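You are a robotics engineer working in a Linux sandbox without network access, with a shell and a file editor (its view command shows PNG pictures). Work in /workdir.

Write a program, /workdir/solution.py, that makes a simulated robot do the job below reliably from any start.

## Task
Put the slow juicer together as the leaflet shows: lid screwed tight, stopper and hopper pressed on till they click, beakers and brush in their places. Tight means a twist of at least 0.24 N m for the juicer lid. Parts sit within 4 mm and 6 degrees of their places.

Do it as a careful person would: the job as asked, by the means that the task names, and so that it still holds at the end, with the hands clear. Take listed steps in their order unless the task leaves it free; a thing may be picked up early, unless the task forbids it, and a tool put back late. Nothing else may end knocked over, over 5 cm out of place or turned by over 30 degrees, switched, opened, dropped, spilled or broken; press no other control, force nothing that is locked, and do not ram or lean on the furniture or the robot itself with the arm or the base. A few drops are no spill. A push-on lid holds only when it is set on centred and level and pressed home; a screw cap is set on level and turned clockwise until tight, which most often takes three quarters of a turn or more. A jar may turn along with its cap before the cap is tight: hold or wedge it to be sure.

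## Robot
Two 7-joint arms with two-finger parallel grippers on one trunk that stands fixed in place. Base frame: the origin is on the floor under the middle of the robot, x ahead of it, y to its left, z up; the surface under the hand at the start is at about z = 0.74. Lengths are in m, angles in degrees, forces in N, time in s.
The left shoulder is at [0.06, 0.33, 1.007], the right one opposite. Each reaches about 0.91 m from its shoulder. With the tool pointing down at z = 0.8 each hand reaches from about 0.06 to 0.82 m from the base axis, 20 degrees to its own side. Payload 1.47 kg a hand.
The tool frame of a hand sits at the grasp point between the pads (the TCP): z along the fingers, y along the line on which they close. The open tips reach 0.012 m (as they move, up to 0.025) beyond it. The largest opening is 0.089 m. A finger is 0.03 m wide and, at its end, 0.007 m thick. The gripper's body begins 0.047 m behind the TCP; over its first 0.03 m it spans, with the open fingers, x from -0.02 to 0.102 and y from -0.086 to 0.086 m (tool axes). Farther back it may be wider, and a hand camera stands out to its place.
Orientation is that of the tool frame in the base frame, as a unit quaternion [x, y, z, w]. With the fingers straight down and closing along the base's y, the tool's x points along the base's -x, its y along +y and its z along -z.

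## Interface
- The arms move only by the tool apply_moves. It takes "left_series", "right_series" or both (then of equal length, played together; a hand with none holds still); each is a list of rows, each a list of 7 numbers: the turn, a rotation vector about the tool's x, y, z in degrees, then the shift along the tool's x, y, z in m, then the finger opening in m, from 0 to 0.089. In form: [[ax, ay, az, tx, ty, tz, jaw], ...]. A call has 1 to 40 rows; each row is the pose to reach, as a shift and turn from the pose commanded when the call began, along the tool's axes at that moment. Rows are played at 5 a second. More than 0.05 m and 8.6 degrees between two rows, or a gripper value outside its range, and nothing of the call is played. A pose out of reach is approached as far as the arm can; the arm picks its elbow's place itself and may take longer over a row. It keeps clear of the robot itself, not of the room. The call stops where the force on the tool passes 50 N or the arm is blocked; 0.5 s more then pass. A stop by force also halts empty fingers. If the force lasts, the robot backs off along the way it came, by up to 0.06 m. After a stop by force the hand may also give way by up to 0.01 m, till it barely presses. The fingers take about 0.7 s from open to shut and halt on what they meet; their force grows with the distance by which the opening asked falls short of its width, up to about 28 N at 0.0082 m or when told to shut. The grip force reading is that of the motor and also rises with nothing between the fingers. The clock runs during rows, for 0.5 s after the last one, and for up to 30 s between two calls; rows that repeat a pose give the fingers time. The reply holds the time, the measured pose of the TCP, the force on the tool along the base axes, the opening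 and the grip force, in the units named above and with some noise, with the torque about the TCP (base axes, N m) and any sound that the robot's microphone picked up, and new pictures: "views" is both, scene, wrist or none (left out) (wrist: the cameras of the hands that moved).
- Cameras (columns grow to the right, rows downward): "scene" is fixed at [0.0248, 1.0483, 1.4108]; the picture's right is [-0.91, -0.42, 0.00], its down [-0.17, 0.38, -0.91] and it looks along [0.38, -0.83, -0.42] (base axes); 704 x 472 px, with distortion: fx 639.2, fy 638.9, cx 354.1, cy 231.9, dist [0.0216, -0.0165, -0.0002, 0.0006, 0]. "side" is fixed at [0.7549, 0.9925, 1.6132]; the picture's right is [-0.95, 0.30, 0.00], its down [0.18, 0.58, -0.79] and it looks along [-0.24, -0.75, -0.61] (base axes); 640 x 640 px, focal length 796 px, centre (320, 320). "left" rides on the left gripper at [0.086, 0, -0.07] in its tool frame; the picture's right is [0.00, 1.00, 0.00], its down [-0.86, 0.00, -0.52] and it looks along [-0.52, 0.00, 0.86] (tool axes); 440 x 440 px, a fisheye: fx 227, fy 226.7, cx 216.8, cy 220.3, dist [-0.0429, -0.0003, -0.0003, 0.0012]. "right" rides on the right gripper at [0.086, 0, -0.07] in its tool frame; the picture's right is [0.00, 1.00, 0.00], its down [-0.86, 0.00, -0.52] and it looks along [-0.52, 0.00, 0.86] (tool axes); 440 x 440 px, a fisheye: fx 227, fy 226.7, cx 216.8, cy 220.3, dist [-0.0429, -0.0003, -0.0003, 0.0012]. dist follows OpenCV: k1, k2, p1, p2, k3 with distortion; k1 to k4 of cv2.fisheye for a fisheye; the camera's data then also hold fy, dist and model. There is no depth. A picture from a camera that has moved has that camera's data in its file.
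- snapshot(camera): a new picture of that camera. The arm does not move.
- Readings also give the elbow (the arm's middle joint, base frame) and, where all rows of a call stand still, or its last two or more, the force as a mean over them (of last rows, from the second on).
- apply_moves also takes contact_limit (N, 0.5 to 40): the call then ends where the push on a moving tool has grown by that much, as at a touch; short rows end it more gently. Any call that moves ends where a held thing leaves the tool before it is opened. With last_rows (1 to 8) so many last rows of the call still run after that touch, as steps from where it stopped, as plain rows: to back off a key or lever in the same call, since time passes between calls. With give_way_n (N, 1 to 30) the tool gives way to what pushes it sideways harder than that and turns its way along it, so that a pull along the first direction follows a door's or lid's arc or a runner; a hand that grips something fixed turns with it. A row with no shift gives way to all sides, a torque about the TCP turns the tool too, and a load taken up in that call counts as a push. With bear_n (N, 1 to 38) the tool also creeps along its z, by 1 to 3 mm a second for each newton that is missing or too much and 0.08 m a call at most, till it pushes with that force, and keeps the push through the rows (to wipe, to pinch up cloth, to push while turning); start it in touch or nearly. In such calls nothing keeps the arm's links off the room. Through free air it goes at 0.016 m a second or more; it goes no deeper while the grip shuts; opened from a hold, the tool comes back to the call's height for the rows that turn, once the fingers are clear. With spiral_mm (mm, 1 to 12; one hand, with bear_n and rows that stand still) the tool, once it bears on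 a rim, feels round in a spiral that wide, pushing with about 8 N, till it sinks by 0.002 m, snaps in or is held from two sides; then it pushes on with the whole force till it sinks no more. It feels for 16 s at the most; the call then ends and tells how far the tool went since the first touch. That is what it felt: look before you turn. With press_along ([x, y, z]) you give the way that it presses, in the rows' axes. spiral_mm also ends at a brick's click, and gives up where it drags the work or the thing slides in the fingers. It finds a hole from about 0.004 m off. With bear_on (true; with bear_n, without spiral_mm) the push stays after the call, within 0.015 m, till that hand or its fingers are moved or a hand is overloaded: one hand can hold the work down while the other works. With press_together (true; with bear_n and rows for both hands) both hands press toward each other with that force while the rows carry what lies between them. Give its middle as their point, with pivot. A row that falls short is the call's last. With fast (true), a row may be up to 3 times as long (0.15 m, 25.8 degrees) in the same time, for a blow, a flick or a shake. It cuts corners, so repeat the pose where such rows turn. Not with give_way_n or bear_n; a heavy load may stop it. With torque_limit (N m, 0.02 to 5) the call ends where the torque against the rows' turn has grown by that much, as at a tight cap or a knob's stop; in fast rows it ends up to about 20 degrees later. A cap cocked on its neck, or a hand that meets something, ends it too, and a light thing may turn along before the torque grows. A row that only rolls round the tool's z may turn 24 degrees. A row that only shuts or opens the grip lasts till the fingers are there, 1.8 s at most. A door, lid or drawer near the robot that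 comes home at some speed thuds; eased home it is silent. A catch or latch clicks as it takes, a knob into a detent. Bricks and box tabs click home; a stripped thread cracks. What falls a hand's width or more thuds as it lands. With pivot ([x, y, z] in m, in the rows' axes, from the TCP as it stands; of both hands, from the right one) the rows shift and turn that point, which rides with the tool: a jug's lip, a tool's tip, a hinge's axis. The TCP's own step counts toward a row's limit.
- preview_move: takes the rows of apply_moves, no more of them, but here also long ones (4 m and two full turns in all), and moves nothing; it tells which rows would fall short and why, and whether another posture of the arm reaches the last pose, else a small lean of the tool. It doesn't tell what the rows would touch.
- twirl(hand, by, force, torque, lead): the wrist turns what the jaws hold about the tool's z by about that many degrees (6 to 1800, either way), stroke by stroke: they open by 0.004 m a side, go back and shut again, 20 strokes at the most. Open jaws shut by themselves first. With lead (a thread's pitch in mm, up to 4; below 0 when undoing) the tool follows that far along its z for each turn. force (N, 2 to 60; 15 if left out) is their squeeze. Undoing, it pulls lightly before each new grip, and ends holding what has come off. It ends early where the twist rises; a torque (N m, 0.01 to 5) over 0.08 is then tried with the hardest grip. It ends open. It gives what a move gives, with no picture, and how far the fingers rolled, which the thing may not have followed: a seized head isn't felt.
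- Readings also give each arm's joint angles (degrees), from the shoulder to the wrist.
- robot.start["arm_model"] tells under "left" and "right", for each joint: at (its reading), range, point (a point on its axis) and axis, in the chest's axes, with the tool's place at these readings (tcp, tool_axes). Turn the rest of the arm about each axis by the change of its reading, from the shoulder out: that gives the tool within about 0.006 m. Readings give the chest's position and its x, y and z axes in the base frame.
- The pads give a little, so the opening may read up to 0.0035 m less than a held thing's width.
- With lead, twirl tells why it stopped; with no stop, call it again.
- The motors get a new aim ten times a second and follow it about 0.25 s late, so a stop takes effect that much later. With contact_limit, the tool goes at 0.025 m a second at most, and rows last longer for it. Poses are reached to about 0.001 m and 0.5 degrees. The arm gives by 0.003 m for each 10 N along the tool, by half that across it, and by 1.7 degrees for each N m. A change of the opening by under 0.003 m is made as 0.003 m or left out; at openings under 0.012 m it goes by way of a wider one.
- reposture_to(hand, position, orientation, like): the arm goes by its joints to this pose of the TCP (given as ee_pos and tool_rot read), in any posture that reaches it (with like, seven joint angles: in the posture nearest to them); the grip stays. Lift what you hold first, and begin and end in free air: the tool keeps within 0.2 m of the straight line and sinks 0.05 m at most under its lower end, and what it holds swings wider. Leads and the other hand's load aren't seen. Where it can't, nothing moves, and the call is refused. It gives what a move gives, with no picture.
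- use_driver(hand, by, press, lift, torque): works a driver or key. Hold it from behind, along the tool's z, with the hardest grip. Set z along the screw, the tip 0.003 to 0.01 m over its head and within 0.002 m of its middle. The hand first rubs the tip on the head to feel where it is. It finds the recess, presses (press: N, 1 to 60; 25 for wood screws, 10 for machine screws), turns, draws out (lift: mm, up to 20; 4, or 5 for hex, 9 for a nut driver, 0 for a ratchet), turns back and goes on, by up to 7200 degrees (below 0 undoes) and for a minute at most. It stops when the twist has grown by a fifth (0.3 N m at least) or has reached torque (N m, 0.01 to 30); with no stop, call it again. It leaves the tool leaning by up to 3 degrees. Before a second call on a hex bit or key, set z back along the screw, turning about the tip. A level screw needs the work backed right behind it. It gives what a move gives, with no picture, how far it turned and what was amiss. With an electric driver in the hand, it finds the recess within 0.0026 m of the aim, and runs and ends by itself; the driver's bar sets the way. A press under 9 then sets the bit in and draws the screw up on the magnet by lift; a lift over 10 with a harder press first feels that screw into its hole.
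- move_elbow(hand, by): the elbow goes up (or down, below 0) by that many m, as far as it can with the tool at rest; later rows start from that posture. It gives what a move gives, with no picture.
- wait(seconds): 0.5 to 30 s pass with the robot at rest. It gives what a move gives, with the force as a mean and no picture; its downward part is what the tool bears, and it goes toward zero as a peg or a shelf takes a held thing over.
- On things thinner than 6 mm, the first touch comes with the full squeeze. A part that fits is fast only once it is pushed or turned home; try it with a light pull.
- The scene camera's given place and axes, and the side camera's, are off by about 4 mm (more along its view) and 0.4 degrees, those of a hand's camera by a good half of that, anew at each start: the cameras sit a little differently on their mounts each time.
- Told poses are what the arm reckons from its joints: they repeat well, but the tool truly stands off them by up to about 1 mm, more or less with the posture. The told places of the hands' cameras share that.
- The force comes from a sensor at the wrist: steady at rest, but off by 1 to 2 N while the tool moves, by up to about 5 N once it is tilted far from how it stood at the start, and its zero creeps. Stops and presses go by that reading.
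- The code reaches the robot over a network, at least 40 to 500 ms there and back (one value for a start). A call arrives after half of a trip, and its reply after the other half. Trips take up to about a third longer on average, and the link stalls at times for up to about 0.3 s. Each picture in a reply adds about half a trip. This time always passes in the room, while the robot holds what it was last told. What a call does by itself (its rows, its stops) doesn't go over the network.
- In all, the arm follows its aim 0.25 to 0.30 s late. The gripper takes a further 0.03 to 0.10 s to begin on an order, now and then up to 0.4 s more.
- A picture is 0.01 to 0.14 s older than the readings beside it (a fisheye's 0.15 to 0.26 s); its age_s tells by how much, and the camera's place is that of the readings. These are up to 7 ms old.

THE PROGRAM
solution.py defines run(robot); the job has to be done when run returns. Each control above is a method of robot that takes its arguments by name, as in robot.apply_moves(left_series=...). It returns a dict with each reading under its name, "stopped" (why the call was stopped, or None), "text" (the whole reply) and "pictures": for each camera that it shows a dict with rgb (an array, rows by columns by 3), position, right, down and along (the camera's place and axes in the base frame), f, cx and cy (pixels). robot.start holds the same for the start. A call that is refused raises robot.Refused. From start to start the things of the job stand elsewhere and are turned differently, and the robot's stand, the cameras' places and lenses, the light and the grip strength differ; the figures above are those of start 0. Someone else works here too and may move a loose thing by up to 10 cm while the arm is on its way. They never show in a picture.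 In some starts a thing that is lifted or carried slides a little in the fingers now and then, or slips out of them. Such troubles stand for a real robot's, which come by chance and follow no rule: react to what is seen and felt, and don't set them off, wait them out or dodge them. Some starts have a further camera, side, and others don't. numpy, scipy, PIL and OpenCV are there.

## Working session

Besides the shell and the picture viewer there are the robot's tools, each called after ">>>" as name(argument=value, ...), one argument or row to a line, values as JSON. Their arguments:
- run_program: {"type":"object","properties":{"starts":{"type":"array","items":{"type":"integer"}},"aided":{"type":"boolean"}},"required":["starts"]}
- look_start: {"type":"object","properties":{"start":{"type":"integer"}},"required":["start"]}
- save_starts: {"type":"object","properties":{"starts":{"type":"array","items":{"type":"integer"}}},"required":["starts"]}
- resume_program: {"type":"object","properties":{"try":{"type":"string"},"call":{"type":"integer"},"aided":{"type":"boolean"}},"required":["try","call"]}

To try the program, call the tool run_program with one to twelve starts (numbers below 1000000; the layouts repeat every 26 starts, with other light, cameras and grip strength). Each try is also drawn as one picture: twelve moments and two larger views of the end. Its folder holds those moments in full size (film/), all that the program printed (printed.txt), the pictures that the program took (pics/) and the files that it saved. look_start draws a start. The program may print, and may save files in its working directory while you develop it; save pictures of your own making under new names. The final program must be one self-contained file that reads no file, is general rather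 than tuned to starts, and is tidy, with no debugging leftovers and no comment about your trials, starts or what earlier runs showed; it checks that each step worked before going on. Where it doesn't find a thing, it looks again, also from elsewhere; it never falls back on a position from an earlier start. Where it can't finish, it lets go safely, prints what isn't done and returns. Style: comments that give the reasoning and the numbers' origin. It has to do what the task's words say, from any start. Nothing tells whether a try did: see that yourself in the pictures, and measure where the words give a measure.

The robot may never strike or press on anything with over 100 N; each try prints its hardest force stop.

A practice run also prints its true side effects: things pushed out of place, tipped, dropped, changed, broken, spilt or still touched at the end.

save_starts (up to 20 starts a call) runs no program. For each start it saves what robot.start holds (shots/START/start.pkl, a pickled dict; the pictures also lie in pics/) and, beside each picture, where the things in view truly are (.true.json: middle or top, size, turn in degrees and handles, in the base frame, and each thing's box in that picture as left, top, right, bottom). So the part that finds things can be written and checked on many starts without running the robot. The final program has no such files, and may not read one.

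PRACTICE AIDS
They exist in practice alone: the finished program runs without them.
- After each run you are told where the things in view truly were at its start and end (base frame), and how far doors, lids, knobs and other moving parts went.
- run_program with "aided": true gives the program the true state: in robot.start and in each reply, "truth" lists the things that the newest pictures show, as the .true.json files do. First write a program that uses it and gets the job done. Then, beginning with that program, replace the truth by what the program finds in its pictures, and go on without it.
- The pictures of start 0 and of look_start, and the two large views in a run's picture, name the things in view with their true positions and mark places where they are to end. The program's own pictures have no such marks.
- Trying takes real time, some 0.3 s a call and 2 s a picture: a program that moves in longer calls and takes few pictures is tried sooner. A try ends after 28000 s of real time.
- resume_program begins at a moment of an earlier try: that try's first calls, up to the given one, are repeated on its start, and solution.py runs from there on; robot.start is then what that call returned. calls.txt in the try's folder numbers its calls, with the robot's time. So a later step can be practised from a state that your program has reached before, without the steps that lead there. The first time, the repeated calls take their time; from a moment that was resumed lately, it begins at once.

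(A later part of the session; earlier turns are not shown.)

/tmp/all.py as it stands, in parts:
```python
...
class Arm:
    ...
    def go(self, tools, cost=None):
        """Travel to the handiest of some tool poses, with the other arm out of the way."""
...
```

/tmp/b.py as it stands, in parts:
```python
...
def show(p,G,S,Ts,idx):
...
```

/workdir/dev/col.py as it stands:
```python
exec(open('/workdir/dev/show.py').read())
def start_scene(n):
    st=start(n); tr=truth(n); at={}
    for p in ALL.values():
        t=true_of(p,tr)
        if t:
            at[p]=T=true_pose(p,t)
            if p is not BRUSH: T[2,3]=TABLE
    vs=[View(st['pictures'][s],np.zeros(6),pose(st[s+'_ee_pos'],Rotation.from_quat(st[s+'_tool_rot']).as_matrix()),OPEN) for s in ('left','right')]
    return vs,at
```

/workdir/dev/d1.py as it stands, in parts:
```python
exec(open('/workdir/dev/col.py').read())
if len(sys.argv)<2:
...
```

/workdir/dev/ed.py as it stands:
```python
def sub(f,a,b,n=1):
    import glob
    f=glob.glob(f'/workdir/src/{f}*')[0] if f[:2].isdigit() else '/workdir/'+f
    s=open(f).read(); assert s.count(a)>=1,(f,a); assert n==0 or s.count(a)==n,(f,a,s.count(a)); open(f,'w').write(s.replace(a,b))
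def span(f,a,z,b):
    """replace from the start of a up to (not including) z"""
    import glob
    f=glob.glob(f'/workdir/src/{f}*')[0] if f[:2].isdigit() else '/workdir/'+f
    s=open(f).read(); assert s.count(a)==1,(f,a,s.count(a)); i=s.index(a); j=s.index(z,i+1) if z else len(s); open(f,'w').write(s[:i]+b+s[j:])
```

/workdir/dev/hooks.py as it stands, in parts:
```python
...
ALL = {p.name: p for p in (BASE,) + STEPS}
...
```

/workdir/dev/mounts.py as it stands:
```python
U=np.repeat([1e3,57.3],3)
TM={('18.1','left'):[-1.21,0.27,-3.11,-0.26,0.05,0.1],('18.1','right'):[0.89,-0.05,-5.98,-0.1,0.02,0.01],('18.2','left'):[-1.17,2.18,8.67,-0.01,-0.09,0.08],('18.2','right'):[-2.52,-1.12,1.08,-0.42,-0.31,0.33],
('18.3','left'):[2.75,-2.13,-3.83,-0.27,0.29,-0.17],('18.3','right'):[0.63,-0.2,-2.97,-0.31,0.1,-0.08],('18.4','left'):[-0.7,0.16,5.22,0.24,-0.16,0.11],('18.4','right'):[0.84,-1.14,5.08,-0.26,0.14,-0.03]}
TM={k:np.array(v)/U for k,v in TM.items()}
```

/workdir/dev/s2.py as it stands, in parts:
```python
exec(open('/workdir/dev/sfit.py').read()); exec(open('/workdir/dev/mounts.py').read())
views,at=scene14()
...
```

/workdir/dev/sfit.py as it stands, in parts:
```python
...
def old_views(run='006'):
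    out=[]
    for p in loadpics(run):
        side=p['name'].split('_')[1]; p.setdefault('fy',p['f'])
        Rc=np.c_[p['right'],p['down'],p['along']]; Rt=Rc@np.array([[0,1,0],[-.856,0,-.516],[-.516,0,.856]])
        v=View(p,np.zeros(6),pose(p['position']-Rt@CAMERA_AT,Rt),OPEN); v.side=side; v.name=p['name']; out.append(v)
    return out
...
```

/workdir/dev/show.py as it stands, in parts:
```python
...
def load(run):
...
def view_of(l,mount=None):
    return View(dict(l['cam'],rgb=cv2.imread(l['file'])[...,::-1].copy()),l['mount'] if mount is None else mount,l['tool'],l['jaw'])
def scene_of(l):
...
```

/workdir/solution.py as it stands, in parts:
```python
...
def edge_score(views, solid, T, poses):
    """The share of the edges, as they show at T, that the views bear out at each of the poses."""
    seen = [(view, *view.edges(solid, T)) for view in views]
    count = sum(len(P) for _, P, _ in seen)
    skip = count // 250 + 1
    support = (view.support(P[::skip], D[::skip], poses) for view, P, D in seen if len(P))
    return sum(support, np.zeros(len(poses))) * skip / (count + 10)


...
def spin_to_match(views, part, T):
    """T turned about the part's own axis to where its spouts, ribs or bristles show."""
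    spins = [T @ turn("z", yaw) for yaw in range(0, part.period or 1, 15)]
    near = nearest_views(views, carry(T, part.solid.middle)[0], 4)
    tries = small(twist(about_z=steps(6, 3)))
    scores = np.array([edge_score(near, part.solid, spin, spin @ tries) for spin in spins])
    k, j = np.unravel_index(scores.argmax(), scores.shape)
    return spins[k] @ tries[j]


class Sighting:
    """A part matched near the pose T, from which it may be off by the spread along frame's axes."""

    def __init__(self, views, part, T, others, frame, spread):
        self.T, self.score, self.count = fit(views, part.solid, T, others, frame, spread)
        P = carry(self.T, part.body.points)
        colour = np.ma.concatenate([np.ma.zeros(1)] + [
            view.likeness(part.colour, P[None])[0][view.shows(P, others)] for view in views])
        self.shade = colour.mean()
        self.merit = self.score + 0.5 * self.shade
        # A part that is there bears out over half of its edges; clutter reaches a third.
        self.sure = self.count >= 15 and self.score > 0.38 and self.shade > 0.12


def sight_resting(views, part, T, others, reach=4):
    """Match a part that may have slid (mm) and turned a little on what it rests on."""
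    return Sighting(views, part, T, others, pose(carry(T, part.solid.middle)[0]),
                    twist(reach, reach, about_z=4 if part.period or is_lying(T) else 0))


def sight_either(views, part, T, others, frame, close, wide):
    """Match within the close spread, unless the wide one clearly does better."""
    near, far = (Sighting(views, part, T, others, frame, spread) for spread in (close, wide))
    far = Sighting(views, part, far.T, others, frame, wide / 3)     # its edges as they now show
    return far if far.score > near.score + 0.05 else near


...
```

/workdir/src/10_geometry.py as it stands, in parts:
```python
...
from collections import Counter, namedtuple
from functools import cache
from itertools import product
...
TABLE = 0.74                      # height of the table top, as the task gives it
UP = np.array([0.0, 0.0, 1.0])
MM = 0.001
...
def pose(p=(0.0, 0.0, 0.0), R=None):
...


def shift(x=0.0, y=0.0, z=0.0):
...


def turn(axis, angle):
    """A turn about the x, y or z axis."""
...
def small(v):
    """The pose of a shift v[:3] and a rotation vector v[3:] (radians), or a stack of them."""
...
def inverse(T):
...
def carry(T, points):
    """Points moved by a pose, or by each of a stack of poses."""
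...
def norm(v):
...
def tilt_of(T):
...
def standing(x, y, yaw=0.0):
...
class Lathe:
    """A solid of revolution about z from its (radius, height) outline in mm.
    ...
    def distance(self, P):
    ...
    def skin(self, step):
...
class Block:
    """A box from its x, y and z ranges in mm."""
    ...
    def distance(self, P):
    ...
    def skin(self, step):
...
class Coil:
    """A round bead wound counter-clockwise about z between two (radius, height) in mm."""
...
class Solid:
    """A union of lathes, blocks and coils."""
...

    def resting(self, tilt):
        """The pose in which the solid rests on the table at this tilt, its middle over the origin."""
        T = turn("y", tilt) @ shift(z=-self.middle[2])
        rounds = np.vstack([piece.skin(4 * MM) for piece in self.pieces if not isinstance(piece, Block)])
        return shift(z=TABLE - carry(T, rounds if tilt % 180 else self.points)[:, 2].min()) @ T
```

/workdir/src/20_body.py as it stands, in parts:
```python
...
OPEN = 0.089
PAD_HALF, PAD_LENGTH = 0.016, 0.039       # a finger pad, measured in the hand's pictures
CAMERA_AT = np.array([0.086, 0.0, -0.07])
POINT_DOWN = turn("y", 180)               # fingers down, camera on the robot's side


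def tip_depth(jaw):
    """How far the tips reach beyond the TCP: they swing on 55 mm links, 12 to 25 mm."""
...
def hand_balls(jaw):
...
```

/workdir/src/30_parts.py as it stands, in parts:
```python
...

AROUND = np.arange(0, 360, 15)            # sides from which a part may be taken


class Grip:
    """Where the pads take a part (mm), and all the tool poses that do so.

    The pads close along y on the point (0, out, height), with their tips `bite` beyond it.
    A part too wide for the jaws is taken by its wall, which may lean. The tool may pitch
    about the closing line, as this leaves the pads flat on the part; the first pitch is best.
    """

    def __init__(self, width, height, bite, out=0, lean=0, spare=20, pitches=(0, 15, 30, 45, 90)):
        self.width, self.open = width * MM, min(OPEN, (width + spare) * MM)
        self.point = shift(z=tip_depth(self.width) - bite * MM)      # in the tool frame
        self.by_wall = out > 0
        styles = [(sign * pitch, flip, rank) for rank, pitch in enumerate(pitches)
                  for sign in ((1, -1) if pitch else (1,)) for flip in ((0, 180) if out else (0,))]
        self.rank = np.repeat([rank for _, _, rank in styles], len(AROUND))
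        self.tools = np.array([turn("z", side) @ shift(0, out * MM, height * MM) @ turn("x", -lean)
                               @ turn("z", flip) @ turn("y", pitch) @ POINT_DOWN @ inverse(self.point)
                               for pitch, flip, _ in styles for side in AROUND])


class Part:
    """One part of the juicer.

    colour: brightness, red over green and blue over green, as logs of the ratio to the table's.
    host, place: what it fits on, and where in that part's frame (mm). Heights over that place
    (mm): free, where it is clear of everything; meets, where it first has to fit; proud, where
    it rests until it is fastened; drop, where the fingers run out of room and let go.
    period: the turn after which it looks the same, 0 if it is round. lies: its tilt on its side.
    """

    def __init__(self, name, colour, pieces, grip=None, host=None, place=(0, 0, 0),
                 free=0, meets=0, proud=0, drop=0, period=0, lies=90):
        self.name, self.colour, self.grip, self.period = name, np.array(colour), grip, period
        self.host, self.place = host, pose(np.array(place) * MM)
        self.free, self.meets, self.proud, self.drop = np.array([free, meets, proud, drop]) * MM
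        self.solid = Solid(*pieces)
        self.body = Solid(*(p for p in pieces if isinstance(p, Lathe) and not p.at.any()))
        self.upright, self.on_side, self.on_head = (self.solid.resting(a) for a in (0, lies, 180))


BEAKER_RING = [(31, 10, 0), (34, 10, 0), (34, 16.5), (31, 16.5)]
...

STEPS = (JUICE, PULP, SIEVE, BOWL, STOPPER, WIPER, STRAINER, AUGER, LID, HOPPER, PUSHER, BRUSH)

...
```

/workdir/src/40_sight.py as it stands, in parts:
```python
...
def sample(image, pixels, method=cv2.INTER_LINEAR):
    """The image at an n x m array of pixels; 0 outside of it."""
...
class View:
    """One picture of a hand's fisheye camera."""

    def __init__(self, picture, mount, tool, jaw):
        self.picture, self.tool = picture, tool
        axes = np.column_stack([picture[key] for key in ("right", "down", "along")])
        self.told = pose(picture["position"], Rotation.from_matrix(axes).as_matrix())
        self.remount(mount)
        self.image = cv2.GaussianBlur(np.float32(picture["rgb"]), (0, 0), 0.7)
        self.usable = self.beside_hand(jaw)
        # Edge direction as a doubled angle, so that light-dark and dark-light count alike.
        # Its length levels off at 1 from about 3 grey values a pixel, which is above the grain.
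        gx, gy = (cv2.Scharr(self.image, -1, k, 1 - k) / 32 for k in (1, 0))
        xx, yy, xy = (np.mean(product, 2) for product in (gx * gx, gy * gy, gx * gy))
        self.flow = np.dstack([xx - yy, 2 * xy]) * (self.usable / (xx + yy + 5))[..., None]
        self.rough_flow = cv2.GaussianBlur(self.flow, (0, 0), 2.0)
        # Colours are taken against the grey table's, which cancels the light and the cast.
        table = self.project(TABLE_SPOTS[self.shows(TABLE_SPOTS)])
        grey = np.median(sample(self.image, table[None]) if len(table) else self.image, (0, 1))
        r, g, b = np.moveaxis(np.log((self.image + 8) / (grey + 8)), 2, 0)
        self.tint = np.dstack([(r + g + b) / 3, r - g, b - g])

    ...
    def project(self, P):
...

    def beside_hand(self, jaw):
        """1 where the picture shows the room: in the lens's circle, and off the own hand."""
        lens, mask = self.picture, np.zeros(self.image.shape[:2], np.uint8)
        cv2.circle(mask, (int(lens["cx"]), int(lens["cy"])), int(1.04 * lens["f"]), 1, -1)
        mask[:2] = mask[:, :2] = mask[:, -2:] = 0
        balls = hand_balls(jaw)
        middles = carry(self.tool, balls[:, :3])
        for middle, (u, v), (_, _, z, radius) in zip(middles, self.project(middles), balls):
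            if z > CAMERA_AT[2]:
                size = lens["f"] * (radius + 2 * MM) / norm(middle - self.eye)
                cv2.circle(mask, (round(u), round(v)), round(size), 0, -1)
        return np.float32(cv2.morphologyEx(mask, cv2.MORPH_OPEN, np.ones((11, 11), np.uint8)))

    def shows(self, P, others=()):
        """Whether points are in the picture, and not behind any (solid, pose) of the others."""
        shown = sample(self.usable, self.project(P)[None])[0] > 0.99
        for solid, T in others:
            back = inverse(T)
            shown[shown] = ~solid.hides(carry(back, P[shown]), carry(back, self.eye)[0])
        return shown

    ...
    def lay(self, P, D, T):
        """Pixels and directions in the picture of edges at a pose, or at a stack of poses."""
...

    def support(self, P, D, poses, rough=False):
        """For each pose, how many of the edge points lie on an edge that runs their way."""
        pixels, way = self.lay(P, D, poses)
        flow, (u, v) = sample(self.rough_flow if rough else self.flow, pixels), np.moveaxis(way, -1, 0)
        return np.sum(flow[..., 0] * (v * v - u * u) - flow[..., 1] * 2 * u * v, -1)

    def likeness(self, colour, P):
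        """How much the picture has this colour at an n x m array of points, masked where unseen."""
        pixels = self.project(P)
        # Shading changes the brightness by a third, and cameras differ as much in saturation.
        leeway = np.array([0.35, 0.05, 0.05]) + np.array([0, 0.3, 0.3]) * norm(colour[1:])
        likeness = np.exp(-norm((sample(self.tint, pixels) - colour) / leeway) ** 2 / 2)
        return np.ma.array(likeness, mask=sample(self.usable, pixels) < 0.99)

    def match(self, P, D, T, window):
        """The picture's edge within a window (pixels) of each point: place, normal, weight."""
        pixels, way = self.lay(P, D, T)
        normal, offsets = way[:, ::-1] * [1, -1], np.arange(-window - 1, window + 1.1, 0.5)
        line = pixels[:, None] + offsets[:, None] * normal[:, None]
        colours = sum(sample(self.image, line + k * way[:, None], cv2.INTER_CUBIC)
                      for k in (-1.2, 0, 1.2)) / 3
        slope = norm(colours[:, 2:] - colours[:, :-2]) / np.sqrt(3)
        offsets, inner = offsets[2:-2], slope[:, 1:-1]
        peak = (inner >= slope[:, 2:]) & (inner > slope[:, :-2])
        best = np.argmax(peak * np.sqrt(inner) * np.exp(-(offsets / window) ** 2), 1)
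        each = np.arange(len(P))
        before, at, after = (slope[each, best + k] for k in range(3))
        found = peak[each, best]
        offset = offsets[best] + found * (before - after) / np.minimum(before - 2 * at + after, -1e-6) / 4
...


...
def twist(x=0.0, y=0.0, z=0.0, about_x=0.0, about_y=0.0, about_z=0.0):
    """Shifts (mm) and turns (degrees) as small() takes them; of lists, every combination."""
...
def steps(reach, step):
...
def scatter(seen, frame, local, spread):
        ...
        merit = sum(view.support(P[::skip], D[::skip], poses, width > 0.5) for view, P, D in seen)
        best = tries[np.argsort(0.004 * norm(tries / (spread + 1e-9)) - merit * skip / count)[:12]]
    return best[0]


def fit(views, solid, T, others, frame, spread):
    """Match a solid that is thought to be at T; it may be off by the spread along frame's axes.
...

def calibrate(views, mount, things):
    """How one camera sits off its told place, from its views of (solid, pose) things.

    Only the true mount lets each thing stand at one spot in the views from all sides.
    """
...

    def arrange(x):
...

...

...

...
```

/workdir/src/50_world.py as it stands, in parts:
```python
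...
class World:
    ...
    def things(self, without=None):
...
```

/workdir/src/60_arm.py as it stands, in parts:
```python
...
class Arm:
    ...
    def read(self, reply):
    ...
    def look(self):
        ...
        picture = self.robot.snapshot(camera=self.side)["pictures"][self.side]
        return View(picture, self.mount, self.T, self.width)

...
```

View /workdir/v/a.png

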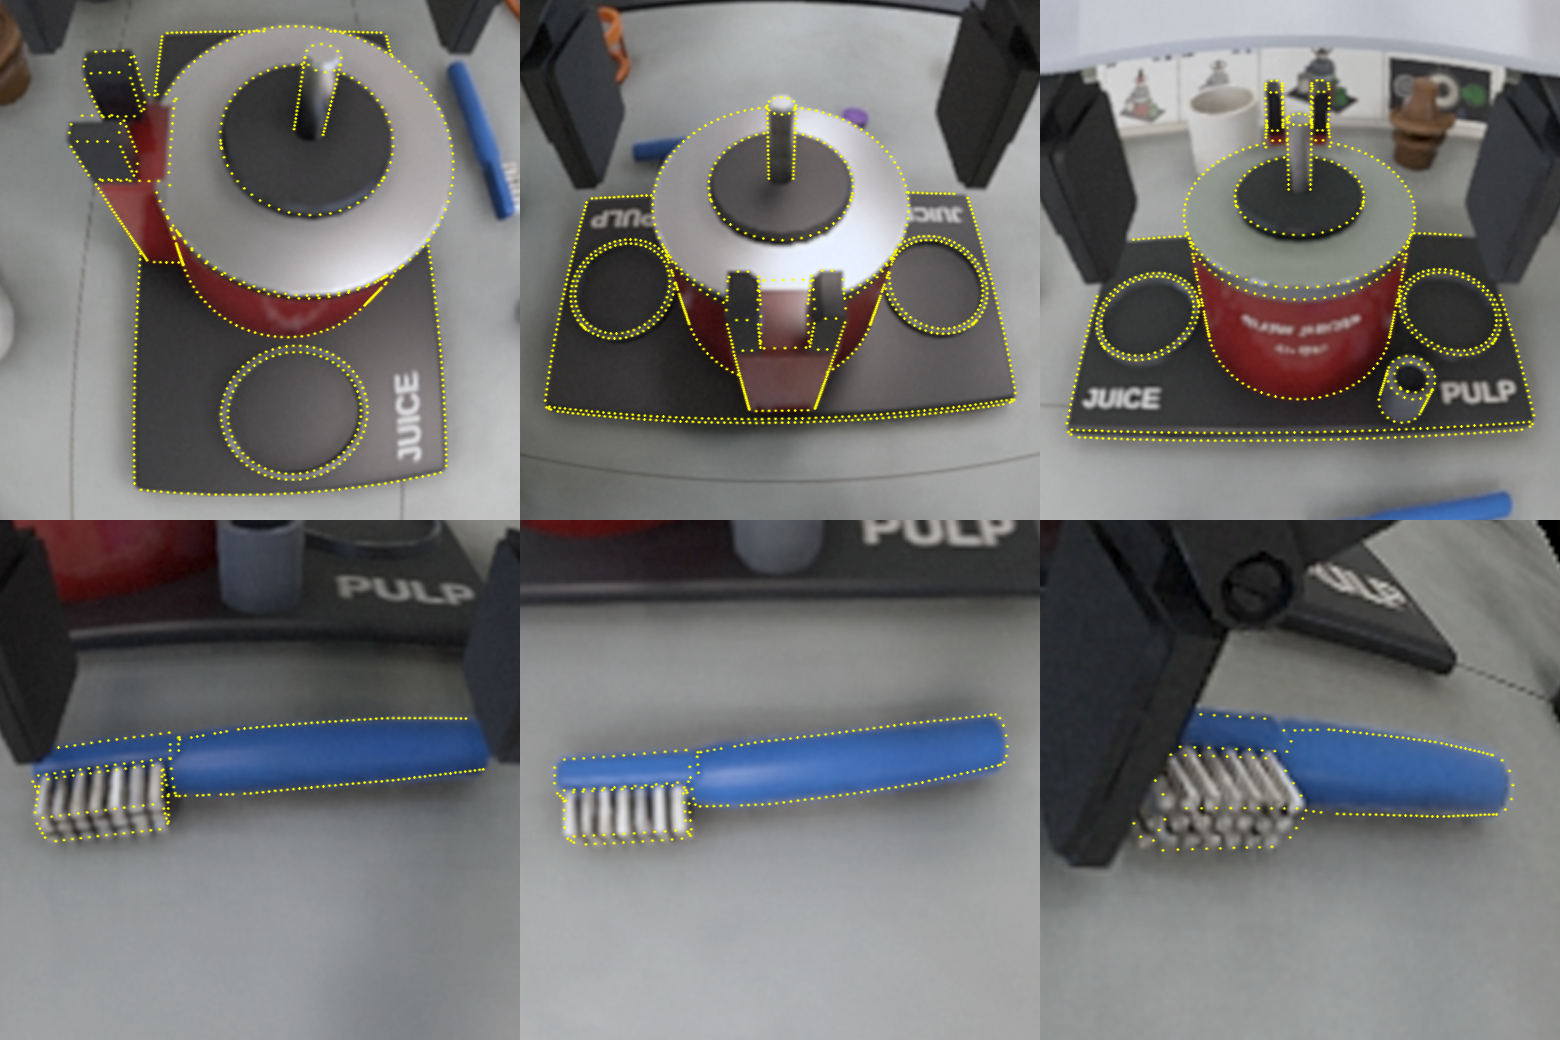

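```bash
cd /workdir && cp -r src /tmp/src_018 && python - <<'EOF'
exec(open('/workdir/dev/ed.py').read())
sub('10','from functools import cache','from copy import copy\nfrom functools import cache')
span('10','''    def resting(self, tilt):''',None,'''    def lowest(self, T):
        return carry(T, self.points)[..., 2].min(-1)

    def resting(self, tilt):
        """The pose in which the solid rests on the table at this tilt, its middle over the origin."""
        T = turn("y", tilt) @ shift(z=-self.middle[2])
        return shift(z=TABLE - carry(T, self.skin(3 * MM))[:, 2].min()) @ T
''')
sub('20','''PAD_HALF, PAD_LENGTH = 0.016, 0.039       # a finger pad, measured in the hand's pictures
''','')
sub('20','''POINT_DOWN = turn("y", 180)               # fingers down, camera on the robot's side
''','''POINT_DOWN = turn("y", 180)               # fingers down, camera on the robot's side
# The pads of the open fingers (mm, tool frame), measured in the hands' pictures.
OPEN_PADS = Solid(*[Block((-14.3, 14.3), (44.6, 53.3), (-28.2, 10.7), yaw) for yaw in (0, 180)])
''')
span('30','class Grip:','STEPS = (','''class Grip:
    """Where the pads take a part (mm), and all the tool poses that do so.

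    The pads close along y on the point (0, out, height), with their tips `bite` beyond it.
    A part too wide for the jaws is taken by its wall, which may lean. The tool may pitch
    about the closing line, as this leaves the pads flat on the part; the first pitch is best.
    Height and bite may be given for each pitch.
    """

    def __init__(self, width, height, bite, pitches=(0, 15, 30, 45), out=0, lean=0, spare=20):
        self.width, self.open = width * MM, min(OPEN, (width + spare) * MM)
        self.pivot = shift(z=tip_depth(self.width) - 10 * MM)        # what a part swings about
        self.by_wall = out > 0
        styles = [(rank, shift(0, out * MM, z * MM) @ turn("x", -lean) @ turn("z", flip)
                   @ turn("y", sign * pitch) @ POINT_DOWN @ shift(z=deep * MM - tip_depth(self.width)))
                  for rank, (pitch, z, deep) in enumerate(np.broadcast(pitches, height, bite))
                  for sign in ((1, -1) if pitch else (1,)) for flip in ((0, 180) if out else (0,))]
        self.rank = np.repeat([rank for rank, _ in styles], len(AROUND))
        self.tools = np.vstack([SPINS @ tool for _, tool in styles])


class Part:
    """One part of the juicer.

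    colour: brightness, red over green and blue over green, as logs of the ratio to the table's.
    grips: the usual one, then one for when it has fallen over, with the pads off the table.
    host, place: what it fits on, and where in that part's frame (mm). Heights over that place
    (mm): free, where it is clear of everything; meets, where it first has to fit; proud, where
    it rests until it is fastened; drop, where the fingers run out of room and let go.
    period: the turn after which it looks the same, 0 if it is round.
    tilts: those at which it can rest on the table, the likeliest first.
    """

    def __init__(self, name, colour, pieces, grips=(), host=None, place=(0, 0, 0),
                 free=0, meets=0, proud=0, drop=0, period=0, tilts=(0,)):
        self.name, self.colour, self.grips, self.period = name, np.array(colour), grips, period
        self.host, self.place = host, pose(np.array(place) * MM)
        self.free, self.meets, self.proud, self.drop = np.array([free, meets, proud, drop]) * MM
        self.solid = Solid(*pieces)
        self.body = Solid(*(p for p in pieces if isinstance(p, Coil)
                            or isinstance(p, Lathe) and not p.at.any()))       # less lugs and ribs
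        self.rests = [self.body.resting(tilt) if tilt else standing(0, 0) for tilt in tilts]


BEAKER_RING = [(31, 9, 0), (34, 9, 0), (34, 17.6), (31, 17.6)]
BASE = Part("base", (-1.1, 0.98, 0), [
    Block((-139.6, 139.6), (-77, 77), (0, 10)),
    Lathe([(0, 9), (56.9, 10.6), (53.8, 95.6), (54.5, 104), (29.8, 104, 0), (29.8, 109.2),
           (5, 109.2, 0), (5, 149), (0, 151)]),
    Lathe(BEAKER_RING, (96, 0)), Lathe(BEAKER_RING, (-96, 0)),
    Lathe([(8.9, 10, 0), (12.7, 10.6), (12.7, 40), (8.9, 40)], (56, -60.3)),
    Block((-17.3, 17.3), (46.5, 72), (10, 109)),
    Block((-17, -8), (57.5, 73), (109, 134)), Block((8, 17), (57.5, 73), (109, 134))],
    period=360)
BEAKER = [Lathe([(0, 0), (28.5, 0), (29, 70), (26, 70), (26, 3, 0), (0, 3)])]
BEAKER_GRIPS = [Grip(58, 52, 10), Grip(58, (40, 35, 30, 25), 10, (60, 90, 120, 135))]
JUICE = Part("juice beaker", (0, 0.01, -0.03), BEAKER, BEAKER_GRIPS,
             BASE, (-96, 0, 12), free=26, meets=6, tilts=(0, 90, 180))
PULP = Part("pulp beaker", (-0.65, -0.5, -0.5), BEAKER, BEAKER_GRIPS,
            BASE, (96, 0, 12), free=26, meets=6, tilts=(0, 90, 180))
SIEVE = Part("foam sieve", (-0.15, 0, 0.03), [
    Lathe([(0, 0), (21, 0), (24.5, 17, 0), (29.5, 17.5), (29.5, 27), (21.8, 27), (21.8, 17),
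           (18, 2, 0), (0, 2)])],
    [Grip(59, 22, 6), Grip(59, (22, 6.5, 6.5), 9, (70, 120, 135))],
    JUICE, (0, 0, 52), free=38, meets=18, drop=4, tilts=(0, 64, 180))
BOWL = Part("juicing bowl", (-0.35, -0.05, 0.05), [
    Lathe([(6, 0, 0), (52, 0), (52, 12), (52, 62), (49, 62), (49, 12.5), (6, 12.5)]),
    Block((-86, -50), (-10.7, 10.7), (8, 21)), Block((50, 81.2), (-13.5, 13.5), (11, 25.6)),
    Block((-6.1, 6.1), (50, 70.7), (14.5, 27.5)),
    Lathe([(0, 21), (3.8, 21), (3.8, 31), (0, 31)], (-74.4, 0))],
    [Grip(5, 50, (12, 12, 8, 3), out=49.5)],
    BASE, (0, 0, 105), free=66, meets=46, period=360, tilts=(0, 90))
STOPPER = Part("spout stopper", (-0.35, 0.25, 0.45), [
    Lathe([(0, 0), (8.8, 0), (8.8, 14, 0), (10.3, 17, 0), (10.3, 21), (5, 22, 0), (0, 22)])],
    [Grip(21, 18, 11), Grip(20, (7, 11, 13), (-5.5, 6, -5.5), (45, 90, 135))],
    BOWL, (-74.4, 0, 21.5), free=30, meets=10, proud=1.5, tilts=(0, 85, 180))
WIPER = Part("wiper frame", (-0.4, 0.55, -0.47), [
    Lathe([(40, 0), (46.5, 0), (46.5, 8), (40, 8)]), Lathe([(42, 47), (48, 47), (48, 61), (42, 61)]),
    *[Block((42, 46.5), (-4.5, 4.5), (8, 47), yaw) for yaw in (45, 135, 225, 315)]],
    [Grip(8, 54, 9, out=44), Grip(8, 4, 9, (135, 150), out=43)],
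    BOWL, (0, 0, 12.5), free=70, meets=50, drop=6, period=90, tilts=(0, 88, 180))
STRAINER = Part("strainer cone", (-0.75, 0, 0.01), [
    Lathe([(6, 0, 0), (26.5, 0), (39, 56, 0), (40.7, 56), (40.7, 71), (37, 71), (37, 56),
           (23.5, 3), (6, 3, 0)])],
    [Grip(81, 64, 6, (0, 6, 20, 35, 60)), Grip(63, 10, 6, (90, 120, 135))],
    BASE, (0, 0, 117.5), free=80, meets=34, drop=6, tilts=(0, 76, 180))
AUGER = Part("auger", (-0.8, 0.31, -0.31), [
    Lathe([(0, 0), (18.9, 0), (18.1, 14, 0), (17.3, 54.5, 0), (15.7, 59.5, 0), (11, 65.5, 0),
           (10.5, 84), (0, 84)]),
    Coil((16, 9.8), (27.2, 54.3), 2.25, 3.7), Coil((10.5, 11.3), (22.2, 55.8), 2.25, 2.2)],
    [Grip(22, 76, (8, 6, 3, 0)), Grip(22, 80, 8, (60, 80))],
    BASE, (0, 0, 120.5), free=87, meets=30, period=360, tilts=(0, 78))
LID = Part("juicer lid", (-0.52, -0.01, 0.04), [
    Lathe([(52, 0, 0), (56, 0), (56, 14), (54, 14, 0), (53.5, 35), (50.5, 39.5), (20.5, 40, 0),
           (20.5, 95), (17.4, 95), (17.4, 37, 0), (50, 34, 0)])],
    [Grip(42, 78, 10), Grip(42, 72, 8, (60, 75, 90, 115))],
    BOWL, (0, 0, 52.3), free=66, meets=12, proud=2, tilts=(0, 119))
HOPPER = Part("juicer hopper", (0.05, 0.02, -0.03), [
    Lathe([(21.5, 0), (25.5, 0), (25.5, 14, 0), (27, 16, 0), (45, 42), (42, 42), (24, 17),
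           (17.5, 17), (17.5, 14, 0), (21.5, 14, 0)])],
    [Grip(4, 34, (8, 6, 4, 2), out=38, lean=35, spare=16), Grip(52, -2, 8, (120, 135))],
    LID, (0, 0, 80.7), free=34, meets=14, proud=1.5, tilts=(0, 65, 180))
PUSHER = Part("food pusher", (-1.1, 0, 0), [
    Lathe([(0, 0), (15.3, 0), (15.3, 46, 0), (21.3, 46), (21.3, 50), (11.6, 50, 0), (11.6, 82, 0),
           (14.1, 87, 0), (14.1, 92.8), (11, 96, 0), (0, 96)])],
    [Grip(28, 89, 12), Grip(28, 80, (0, 3, 9), (45, 60, 90))],
    HOPPER, (0, 0, -28), free=86, meets=45, tilts=(0, 83, 100))
# The brush lies flat and has to stand, so the hand leans 45 degrees one way, then the other.
BRUSH = Part("cleaning brush", (-0.32, -0.35, 0.48), [
    Lathe([(0, 0), (6.9, 0), (7.8, 24, 0), (7.8, 61, 0), (6.6, 78, 0), (0, 78)]),
    Block((-6.6, 6.6), (-5.7, 2.4), (76, 112)), Block((-4.9, 4.9), (2.4, 13.6), (80, 110))],
    [Grip(16, 47, -7, (45, 55, 35)), Grip(16, 47, (5, 0), (90, 70))],
    BASE, (56, -60.3, 12), free=48, meets=30, period=360, tilts=(90,))
BRUSH_HEAD = Grip(20, 98, 0, (40, 25, 55), spare=16)

''')
sub('30','''may be taken
''','''may be taken
SPINS = np.array([turn("z", side) for side in AROUND])
''')
# ---- sight
sub('40','''    """One picture of a hand's fisheye camera."""

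    def __init__(self, picture, mount, tool, jaw):''','''    """One picture of a hand's fisheye camera, less what the balls over that hand cover."""

    def __init__(self, picture, mount, tool, balls):''')
sub('40','self.beside_hand(jaw)','self.beside_hand(balls)')
sub('40','def beside_hand(self, jaw)','def beside_hand(self, balls)')
sub('40','''        balls = hand_balls(jaw)
''','')
sub('40','''    def support(self, P, D, poses, rough=False):
        """For each pose, how many of the edge points lie on an edge that runs their way."""
        pixels, way = self.lay(P, D, poses)
        flow, (u, v) = sample(self.rough_flow if rough else self.flow, pixels), np.moveaxis(way, -1, 0)
        return np.sum(flow[..., 0] * (v * v - u * u) - flow[..., 1] * 2 * u * v, -1)
''','''    def agreement(self, pixels, way, rough):
        flow, u, v = sample(self.rough_flow if rough else self.flow, pixels), way[..., 0], way[..., 1]
        return np.sum(flow[..., 0] * (v * v - u * u) - flow[..., 1] * (2 * u * v), -1)

    def support(self, P, D, poses, rough=False):
        """For each pose, how many of the edge points lie on an edge that runs their way."""
        return self.agreement(*self.lay(P, D, poses), rough)

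    def shifted(self, P, shifts):
        """Pixels of points after each of many short shifts, taken as linear for speed."""
        rates = (self.project(P + MM * np.eye(3)[:, None]) - self.project(P)) / MM
        return np.float32(self.project(P)) + np.tensordot(np.float32(shifts), np.float32(rates), 1)

    def without(self, things, others):
        """A copy with the edges of known things wiped out, so that nothing else can claim them."""
        view, keep = copy(self), np.ones_like(self.usable)
        for solid, T in things:
            pixels, way = self.lay(*self.edges(solid, T, others), T)
            cv2.polylines(keep, np.int32(np.stack([pixels - 2 * way, pixels + 2 * way], 1) + 0.5), False, 0, 4)
        view.flow = self.flow * keep[..., None]
        view.rough_flow = cv2.GaussianBlur(view.flow, (0, 0), 2.0)
        return view
''')
span('40','''    def likeness(self, colour, P):''','''    def match(''','''    def likeness(self, colour):
        """How much each pixel has this colour. Shade and gloss halve or double brightness and hue."""
        hue = colour[1:]
        strength = np.clip(self.tint[..., 1:] @ hue / (hue @ hue + 1e-6), 0.5, 2)
        off_hue = norm(self.tint[..., 1:] - strength[..., None] * hue) / (0.05 + 0.1 * norm(hue))
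        return np.float32(np.exp(-(off_hue ** 2 + ((self.tint[..., 0] - colour[0]) / 0.45) ** 2) / 2))

''')
sub('40','''        shown = sample(self.usable, self.project(P)[None])[0] > 0.99
''','''        u, v = np.clip(self.project(P) + 0.5, 0, len(self.usable) - 1).astype(int).T
        shown = self.usable[v, u] > 0
''')
sub('40','mask[:2] = mask[:, :2] = mask[:, -2:] = 0','mask[:2] = mask[-2:] = mask[:, :2] = mask[:, -2:] = 0')
sub('40','''        best = tries[np.argsort(0.004 * norm(tries / (spread + 1e-9)) - merit * skip / count)[:12]]
''','''        # The fewer points there are, the less they can speak for an unlikely offset.
        doubt = norm(tries / (spread + 1e-9)) ** 2 / min(count, 300)
        best = tries[np.argsort(doubt - merit * skip / count)[:12]]
''')
sub('40','''def calibrate(views, mount, things):
    """How one camera sits off its told place, from its views of (solid, pose) things.
''','''def rough_mount(view):
    """How a camera sits off its told place, to a millimetre, from where it sees its open fingers."""
    whole = View(view.picture, np.zeros(6), view.tool, np.zeros((0, 4)))
    seen = fit([whole], OPEN_PADS, view.tool, [], whole.T, twist(3, 3, 7))[0]
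    return np.r_[(view.tool - seen)[:3, 3] @ whole.T[:3, :3], 0, 0, 0]


def calibrate(views, mount, things):
    """A camera's mount more closely, from its views of (solid, pose) things.
''')
sub('60','View(picture, self.mount, self.T, self.width)','View(picture, self.mount, self.T, hand_balls(self.width))')
sub('dev/show.py',"l['tool'],l['jaw'])","l['tool'],hand_balls(l['jaw']))")
sub('dev/sfit.py',"Rt),OPEN)","Rt),hand_balls(OPEN))")
sub('dev/col.py',"as_matrix()),OPEN)","as_matrix()),hand_balls(OPEN))")
EOF
cat > src/45_search.py <<'EOF'


# ---------------------------------------------------------------------------
# Finding a part anywhere: colour and unexplained edges narrow down where to
# try its own edges, and the spots where those match best are fitted closely.
# ---------------------------------------------------------------------------

CELL = 0.06                               # a part's edges look much the same within such a cube
SLIDES = twist(steps(30, 4), steps(30, 4))[:, :3]
SHIFTS = twist(steps(27, 6), steps(27, 6), steps(27, 6))[:, :3]
# Directions of a part's axis, spread over the sphere some 20 degrees apart by the golden angle.
ATTITUDES = np.array([turn("z", 137.5 * k) @ turn("y", np.degrees(np.arccos(1 - k / 49.5)))
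                      for k in range(100)])


def is_lying(T):
    return 20 < tilt_of(T) < 160


def middle_of(part, T):
    """The point half way up a part's axis."""
    return carry(T, part.solid.middle * UP)[0]


def nearest_views(views, point, count, others=()):
    showing = [view for view in views if view.shows(point[None])[0]]
    return sorted(showing, key=lambda view: norm(view.eye - point)
                  - view.shows(point[None], others)[0])[:count]


def edge_score(views, solid, T, poses):
    """The share of the edges, as they show at T, that the views bear out at each of the poses."""
    seen = [(view, *view.edges(solid, T)) for view in views]
    count = sum(len(P) for _, P, _ in seen)
    skip = count // 400 + 1
    support = (view.support(P[::skip], D[::skip], poses) for view, P, D in seen if len(P))
    return sum(support, np.zeros(len(poses))) * skip / (count + 10)


def spin_to_match(views, part, T):
    """T turned about the part's own axis to where its spouts, ribs or bristles show."""
    if not part.period:
        return T
    flat = part is BRUSH and abs(T[2, 1]) < 1e-6 and is_lying(T)       # on a side of its head
    spins = T @ (SPINS[::12] if flat else SPINS[:part.period // 15])
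    tries = small(twist(about_z=[0, 0] if flat else steps(6, 3)))
    near = nearest_views(views, middle_of(part, T), 4)
    scores = np.array([edge_score(near, part.solid, spin, spin @ tries) for spin in spins])
    k, j = np.unravel_index(scores.argmax(), scores.shape)
    return spins[k] @ tries[j]


class Sighting:
    """A part matched near the pose T, from which it may be off by the spread along frame's axes."""

    def __init__(self, views, part, T, others, frame, spread):
        self.T, self.score, self.count = fit(views, part.solid, T, others, frame, spread)
        # A part that is there bears out over half of its edges; clutter reaches a third.
        self.sure = self.count >= 15 and self.score > 0.38


def sight_resting(views, part, T, others, reach=4):
    """Match a part that may have slid (mm) and turned a little on what it rests on."""
    return Sighting(views, part, T, others, pose(middle_of(part, T)),
                    twist(reach, reach, about_z=4 if part.period or is_lying(T) else 0))


def sight_either(views, part, T, others, frame, close, wide):
    """Match within the close spread, unless the wide one clearly does better."""
    near, far = (Sighting(views, part, T, others, frame, spread) for spread in (close, wide))
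    far = Sighting(views, part, far.T, others, frame, wide / 3)     # its edges as they now show
    return far if far.score > near.score + 0.03 + 0.4 / np.sqrt(far.count + 1) else near


class Search:
    """A search for one part in views; `fresh` are the same without the edges of the others."""

    def __init__(self, part, views, fresh, others):
        self.part, self.views, self.fresh, self.others = part, views, fresh, others
        self.hues = {view: np.dstack([view.likeness(part.colour) * view.usable, view.usable])
                     for view in fresh}
        self.spots = part.body.points[::len(part.body.points) // 40 + 1]
        self.outline = cache(self.outline)

    def outline(self, distance, tilt):
        """Some 60 points of the body's edges as they show from so many cm and degrees off its axis."""
        body = self.part.body
        P, D = body.edges(body.middle * UP + turn("y", tilt)[:3, 2] * distance / 100, 3 * MM)
        return P[::len(P) // 70 + 1], D[::len(P) // 70 + 1]

    def shade(self, views, T, shifts):
        """How much of the part's colour shows where it would be after each of the shifts."""
        hue, seen = sum(sample(self.hues[view], view.shifted(carry(T, self.spots), shifts)).sum(1)
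                        for view in views).T
        return hue / (seen + 5)

    def guess(self, views, T, shifts, rough):
        """The merit of the best of the shifts from T, and the pose there."""
        support, count = 0, 10
        for view in views:
            x, y, z = carry(inverse(T), view.eye)[0] - self.part.body.middle * UP
            P, D = self.outline(5 * round(norm([x, y, z]) * 20), 4 * round(np.degrees(np.arctan2(np.hypot(x, y), z)) / 4))
            facing = T @ turn("z", np.degrees(np.arctan2(y, x)))
            pixels = view.shifted(carry(facing, P), shifts)
            support = support + view.agreement(pixels, np.float32(view.lay(P, D, facing)[1]), rough)
            count = count + sample(view.usable, pixels).sum(1)
        best = np.argsort(-support / count)[:20]
        merit = (support / count)[best] + 0.2 * self.shade(views, T, shifts[best])
        return merit.max(), pose(shifts[best[merit.argmax()]]) @ T

    def promise(self, cells):
        """How many unexplained edges in the part's colour the second worst view has at each cell."""
        amounts = []
        for view in self.fresh:
            edges = cv2.blur(norm(view.rough_flow) * cv2.dilate(self.hues[view][..., 0], None), (9, 9))
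            pixels = view.project(cells[:, None] + SHIFTS[::7])
            amounts.append(np.where(view.shows(cells, self.others), sample(edges, pixels).max(1), np.nan))
        amounts = np.sort(amounts, 0)
        return np.nan_to_num(np.fmax(amounts[0], amounts[min(1, len(amounts) - 1)]))

    def fits_in(self, T):
        """Whether a part at T is neither in the table nor in the others."""
        P = carry(T, self.part.body.points)
        depths = [P[:, 2] - TABLE] + [solid.distance(carry(inverse(at), P)) for solid, at in self.others]
        return np.mean(np.min(depths, 0) < -1 * MM) < 0.15

    def examine(self, T, close):
        """(merit, sighting) of a close match near T. The part may lean on something."""
        part, near = self.part, nearest_views(self.views, middle_of(self.part, T), 5)
        for _ in range(2 if part.period else 1):
            T = spin_to_match(near, part, T)
            T = Sighting(near, part, T, self.others, pose(middle_of(part, T)), close).T
        wide = close if part is BASE else twist(4, 4, 7, 7, 7, 4)
        seen = sight_either(near, part, T, self.others, pose(middle_of(part, T)), close / 2, wide)
        fresh = nearest_views(self.fresh, middle_of(part, seen.T), 5)
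        if not (fresh and seen.sure and self.fits_in(seen.T)):
            return 0, seen
        # Most of its edges have to be its own, and some of its colour has to show.
        own = fit(fresh, part.solid, seen.T, self.others, seen.T, twist(0.1))[1]
        shade = self.shade(fresh, seen.T, np.zeros((1, 3)))[0]
        return (own > 0.3 and shade > 0.15) * (seen.score + own + 0.5 * shade), seen

    def best(self, cells, poses, shifts, close):
        """The best sure sighting at one of the poses, shifted to one of the cells; or None."""
        promise, guesses = self.promise(cells), []
        for k in np.argsort(-promise)[:40]:
            near = nearest_views(self.fresh, cells[k], 4, self.others)
            if promise[k] > 0.3 * promise.max():
                guesses += [self.guess(near, pose(cells[k]) @ T, shifts, shifts is SHIFTS) for T in poses]
        guesses.sort(key=lambda guess: -guess[0])
        guesses = [guess for guess in guesses[:40] if self.fits_in(guess[1])][:8]
        found = [self.examine(T, close) for merit, T in guesses if merit > 0.75 * guesses[0][0]]
        merit, seen = max(found, key=lambda entry: entry[0], default=(0, None))
        return seen if merit > 1.0 else None

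    def on_table(self, cells, rests):
        """cells: their middles, half a cell over the table."""
        poses = [shift(z=-cells[0, 2]) @ spin @ rest for rest in rests
                 for spin in (SPINS if is_lying(rest) else SPINS[:1])]
        return self.best(cells, poses, SLIDES, twist(4, 4, about_z=5))

    def anyhow(self, cells):
        """The part may have come to rest on, in or against something, at any angle."""
        poses = ATTITUDES @ shift(z=-self.part.solid.middle[2])
        return self.best(cells, poses, SHIFTS, twist(4, 4, 4, 7, 7, 7))
EOF
cat > /tmp/a.py <<'EOF'
exec(open('/workdir/dev/show.py').read()); exec(open('/workdir/dev/mounts.py').read())
for p in ALL.values(): print(p.name,[round(p.solid.lowest(T)*1e3-740,1) for T in p.rests],end='; ')
for (run,side),m in TM.items():
    vs=[view_of(l,np.zeros(6)) for l in load(run)[:8] if l['side']==side]
    M=np.array([rough_mount(v) for v in vs]); print(run,side,*((M-m)[:,:3]*1e3))
EOF
python /tmp/a.py
```

```text
base [np.float64(0.0)]; juice beaker [np.float64(0.0), np.float64(0.0), np.float64(0.0)]; pulp beaker [np.float64(0.0), np.float64(0.0), np.float64(0.0)]; foam sieve [np.float64(0.0), np.float64(0.0), np.float64(-0.0)]; juicing bowl [np.float64(0.0), np.float64(-29.2)]; spout stopper [np.float64(0.0), np.float64(-0.0), np.float64(1.0)]; wiper frame [np.float64(0.0), np.float64(0.0), np.float64(-0.0)]; strainer cone [np.float64(0.0), np.float64(0.0), np.float64(0.0)]; auger [np.float64(0.0), np.float64(0.3)]; juicer lid [np.float64(0.0), np.float64(0.0)]; juicer hopper [np.float64(0.0), np.float64(0.0), np.float64(0.0)]; food pusher [np.float64(0.0), np.float64(0.0), np.float64(0.0)]; cleaning brush [np.float64(1.0)]; 18.1 left [ 0.2 -0.4 -0.1] [1.1 1.1 0.7] [-0.5  1.6  1.1] [-0.8 -0.7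 -0.1]
18.1 right [ 0.9 -0.1  0.5] [ 0.1 -0.3  0.5] [ 0.1 -0.5  0.8] [0.5 0.4 0.1]
18.2 left [-1.5 -1.3 -0.8] [ 0.2 -0.9 -0.6] [-0.4  0.1  0.2] [-1.8 -0.7 -0.4]
18.2 right [-1.2  0.9 -0.5] [-1.6  1.   0.1] [-1.3  2.1 -0.1] [-0.9  1.3 -0.5]
18.3 left [0.  1.4 0.2] [-0.1  0.5 -0.3] [ 1.4  0.4 -0.5] [0.8 1.8 0.3]
18.3 right [-0.7  0.8  0.4] [-0.   1.6  0.5] [0.3 1.  0.6] [-0.3  0.5  0.3]
18.4 left [-0.  -0.3 -0.9] [-1.5 -0.5 -0.7] [-1.6 -1.8 -1.6] [ 0.3 -1.2 -1.1]
18.4 right [0.4 0.2 0.6] [ 0.9 -0.   0.3] [ 0.5 -0.5  0.1] [ 0.2 -0.1  0.6]
```

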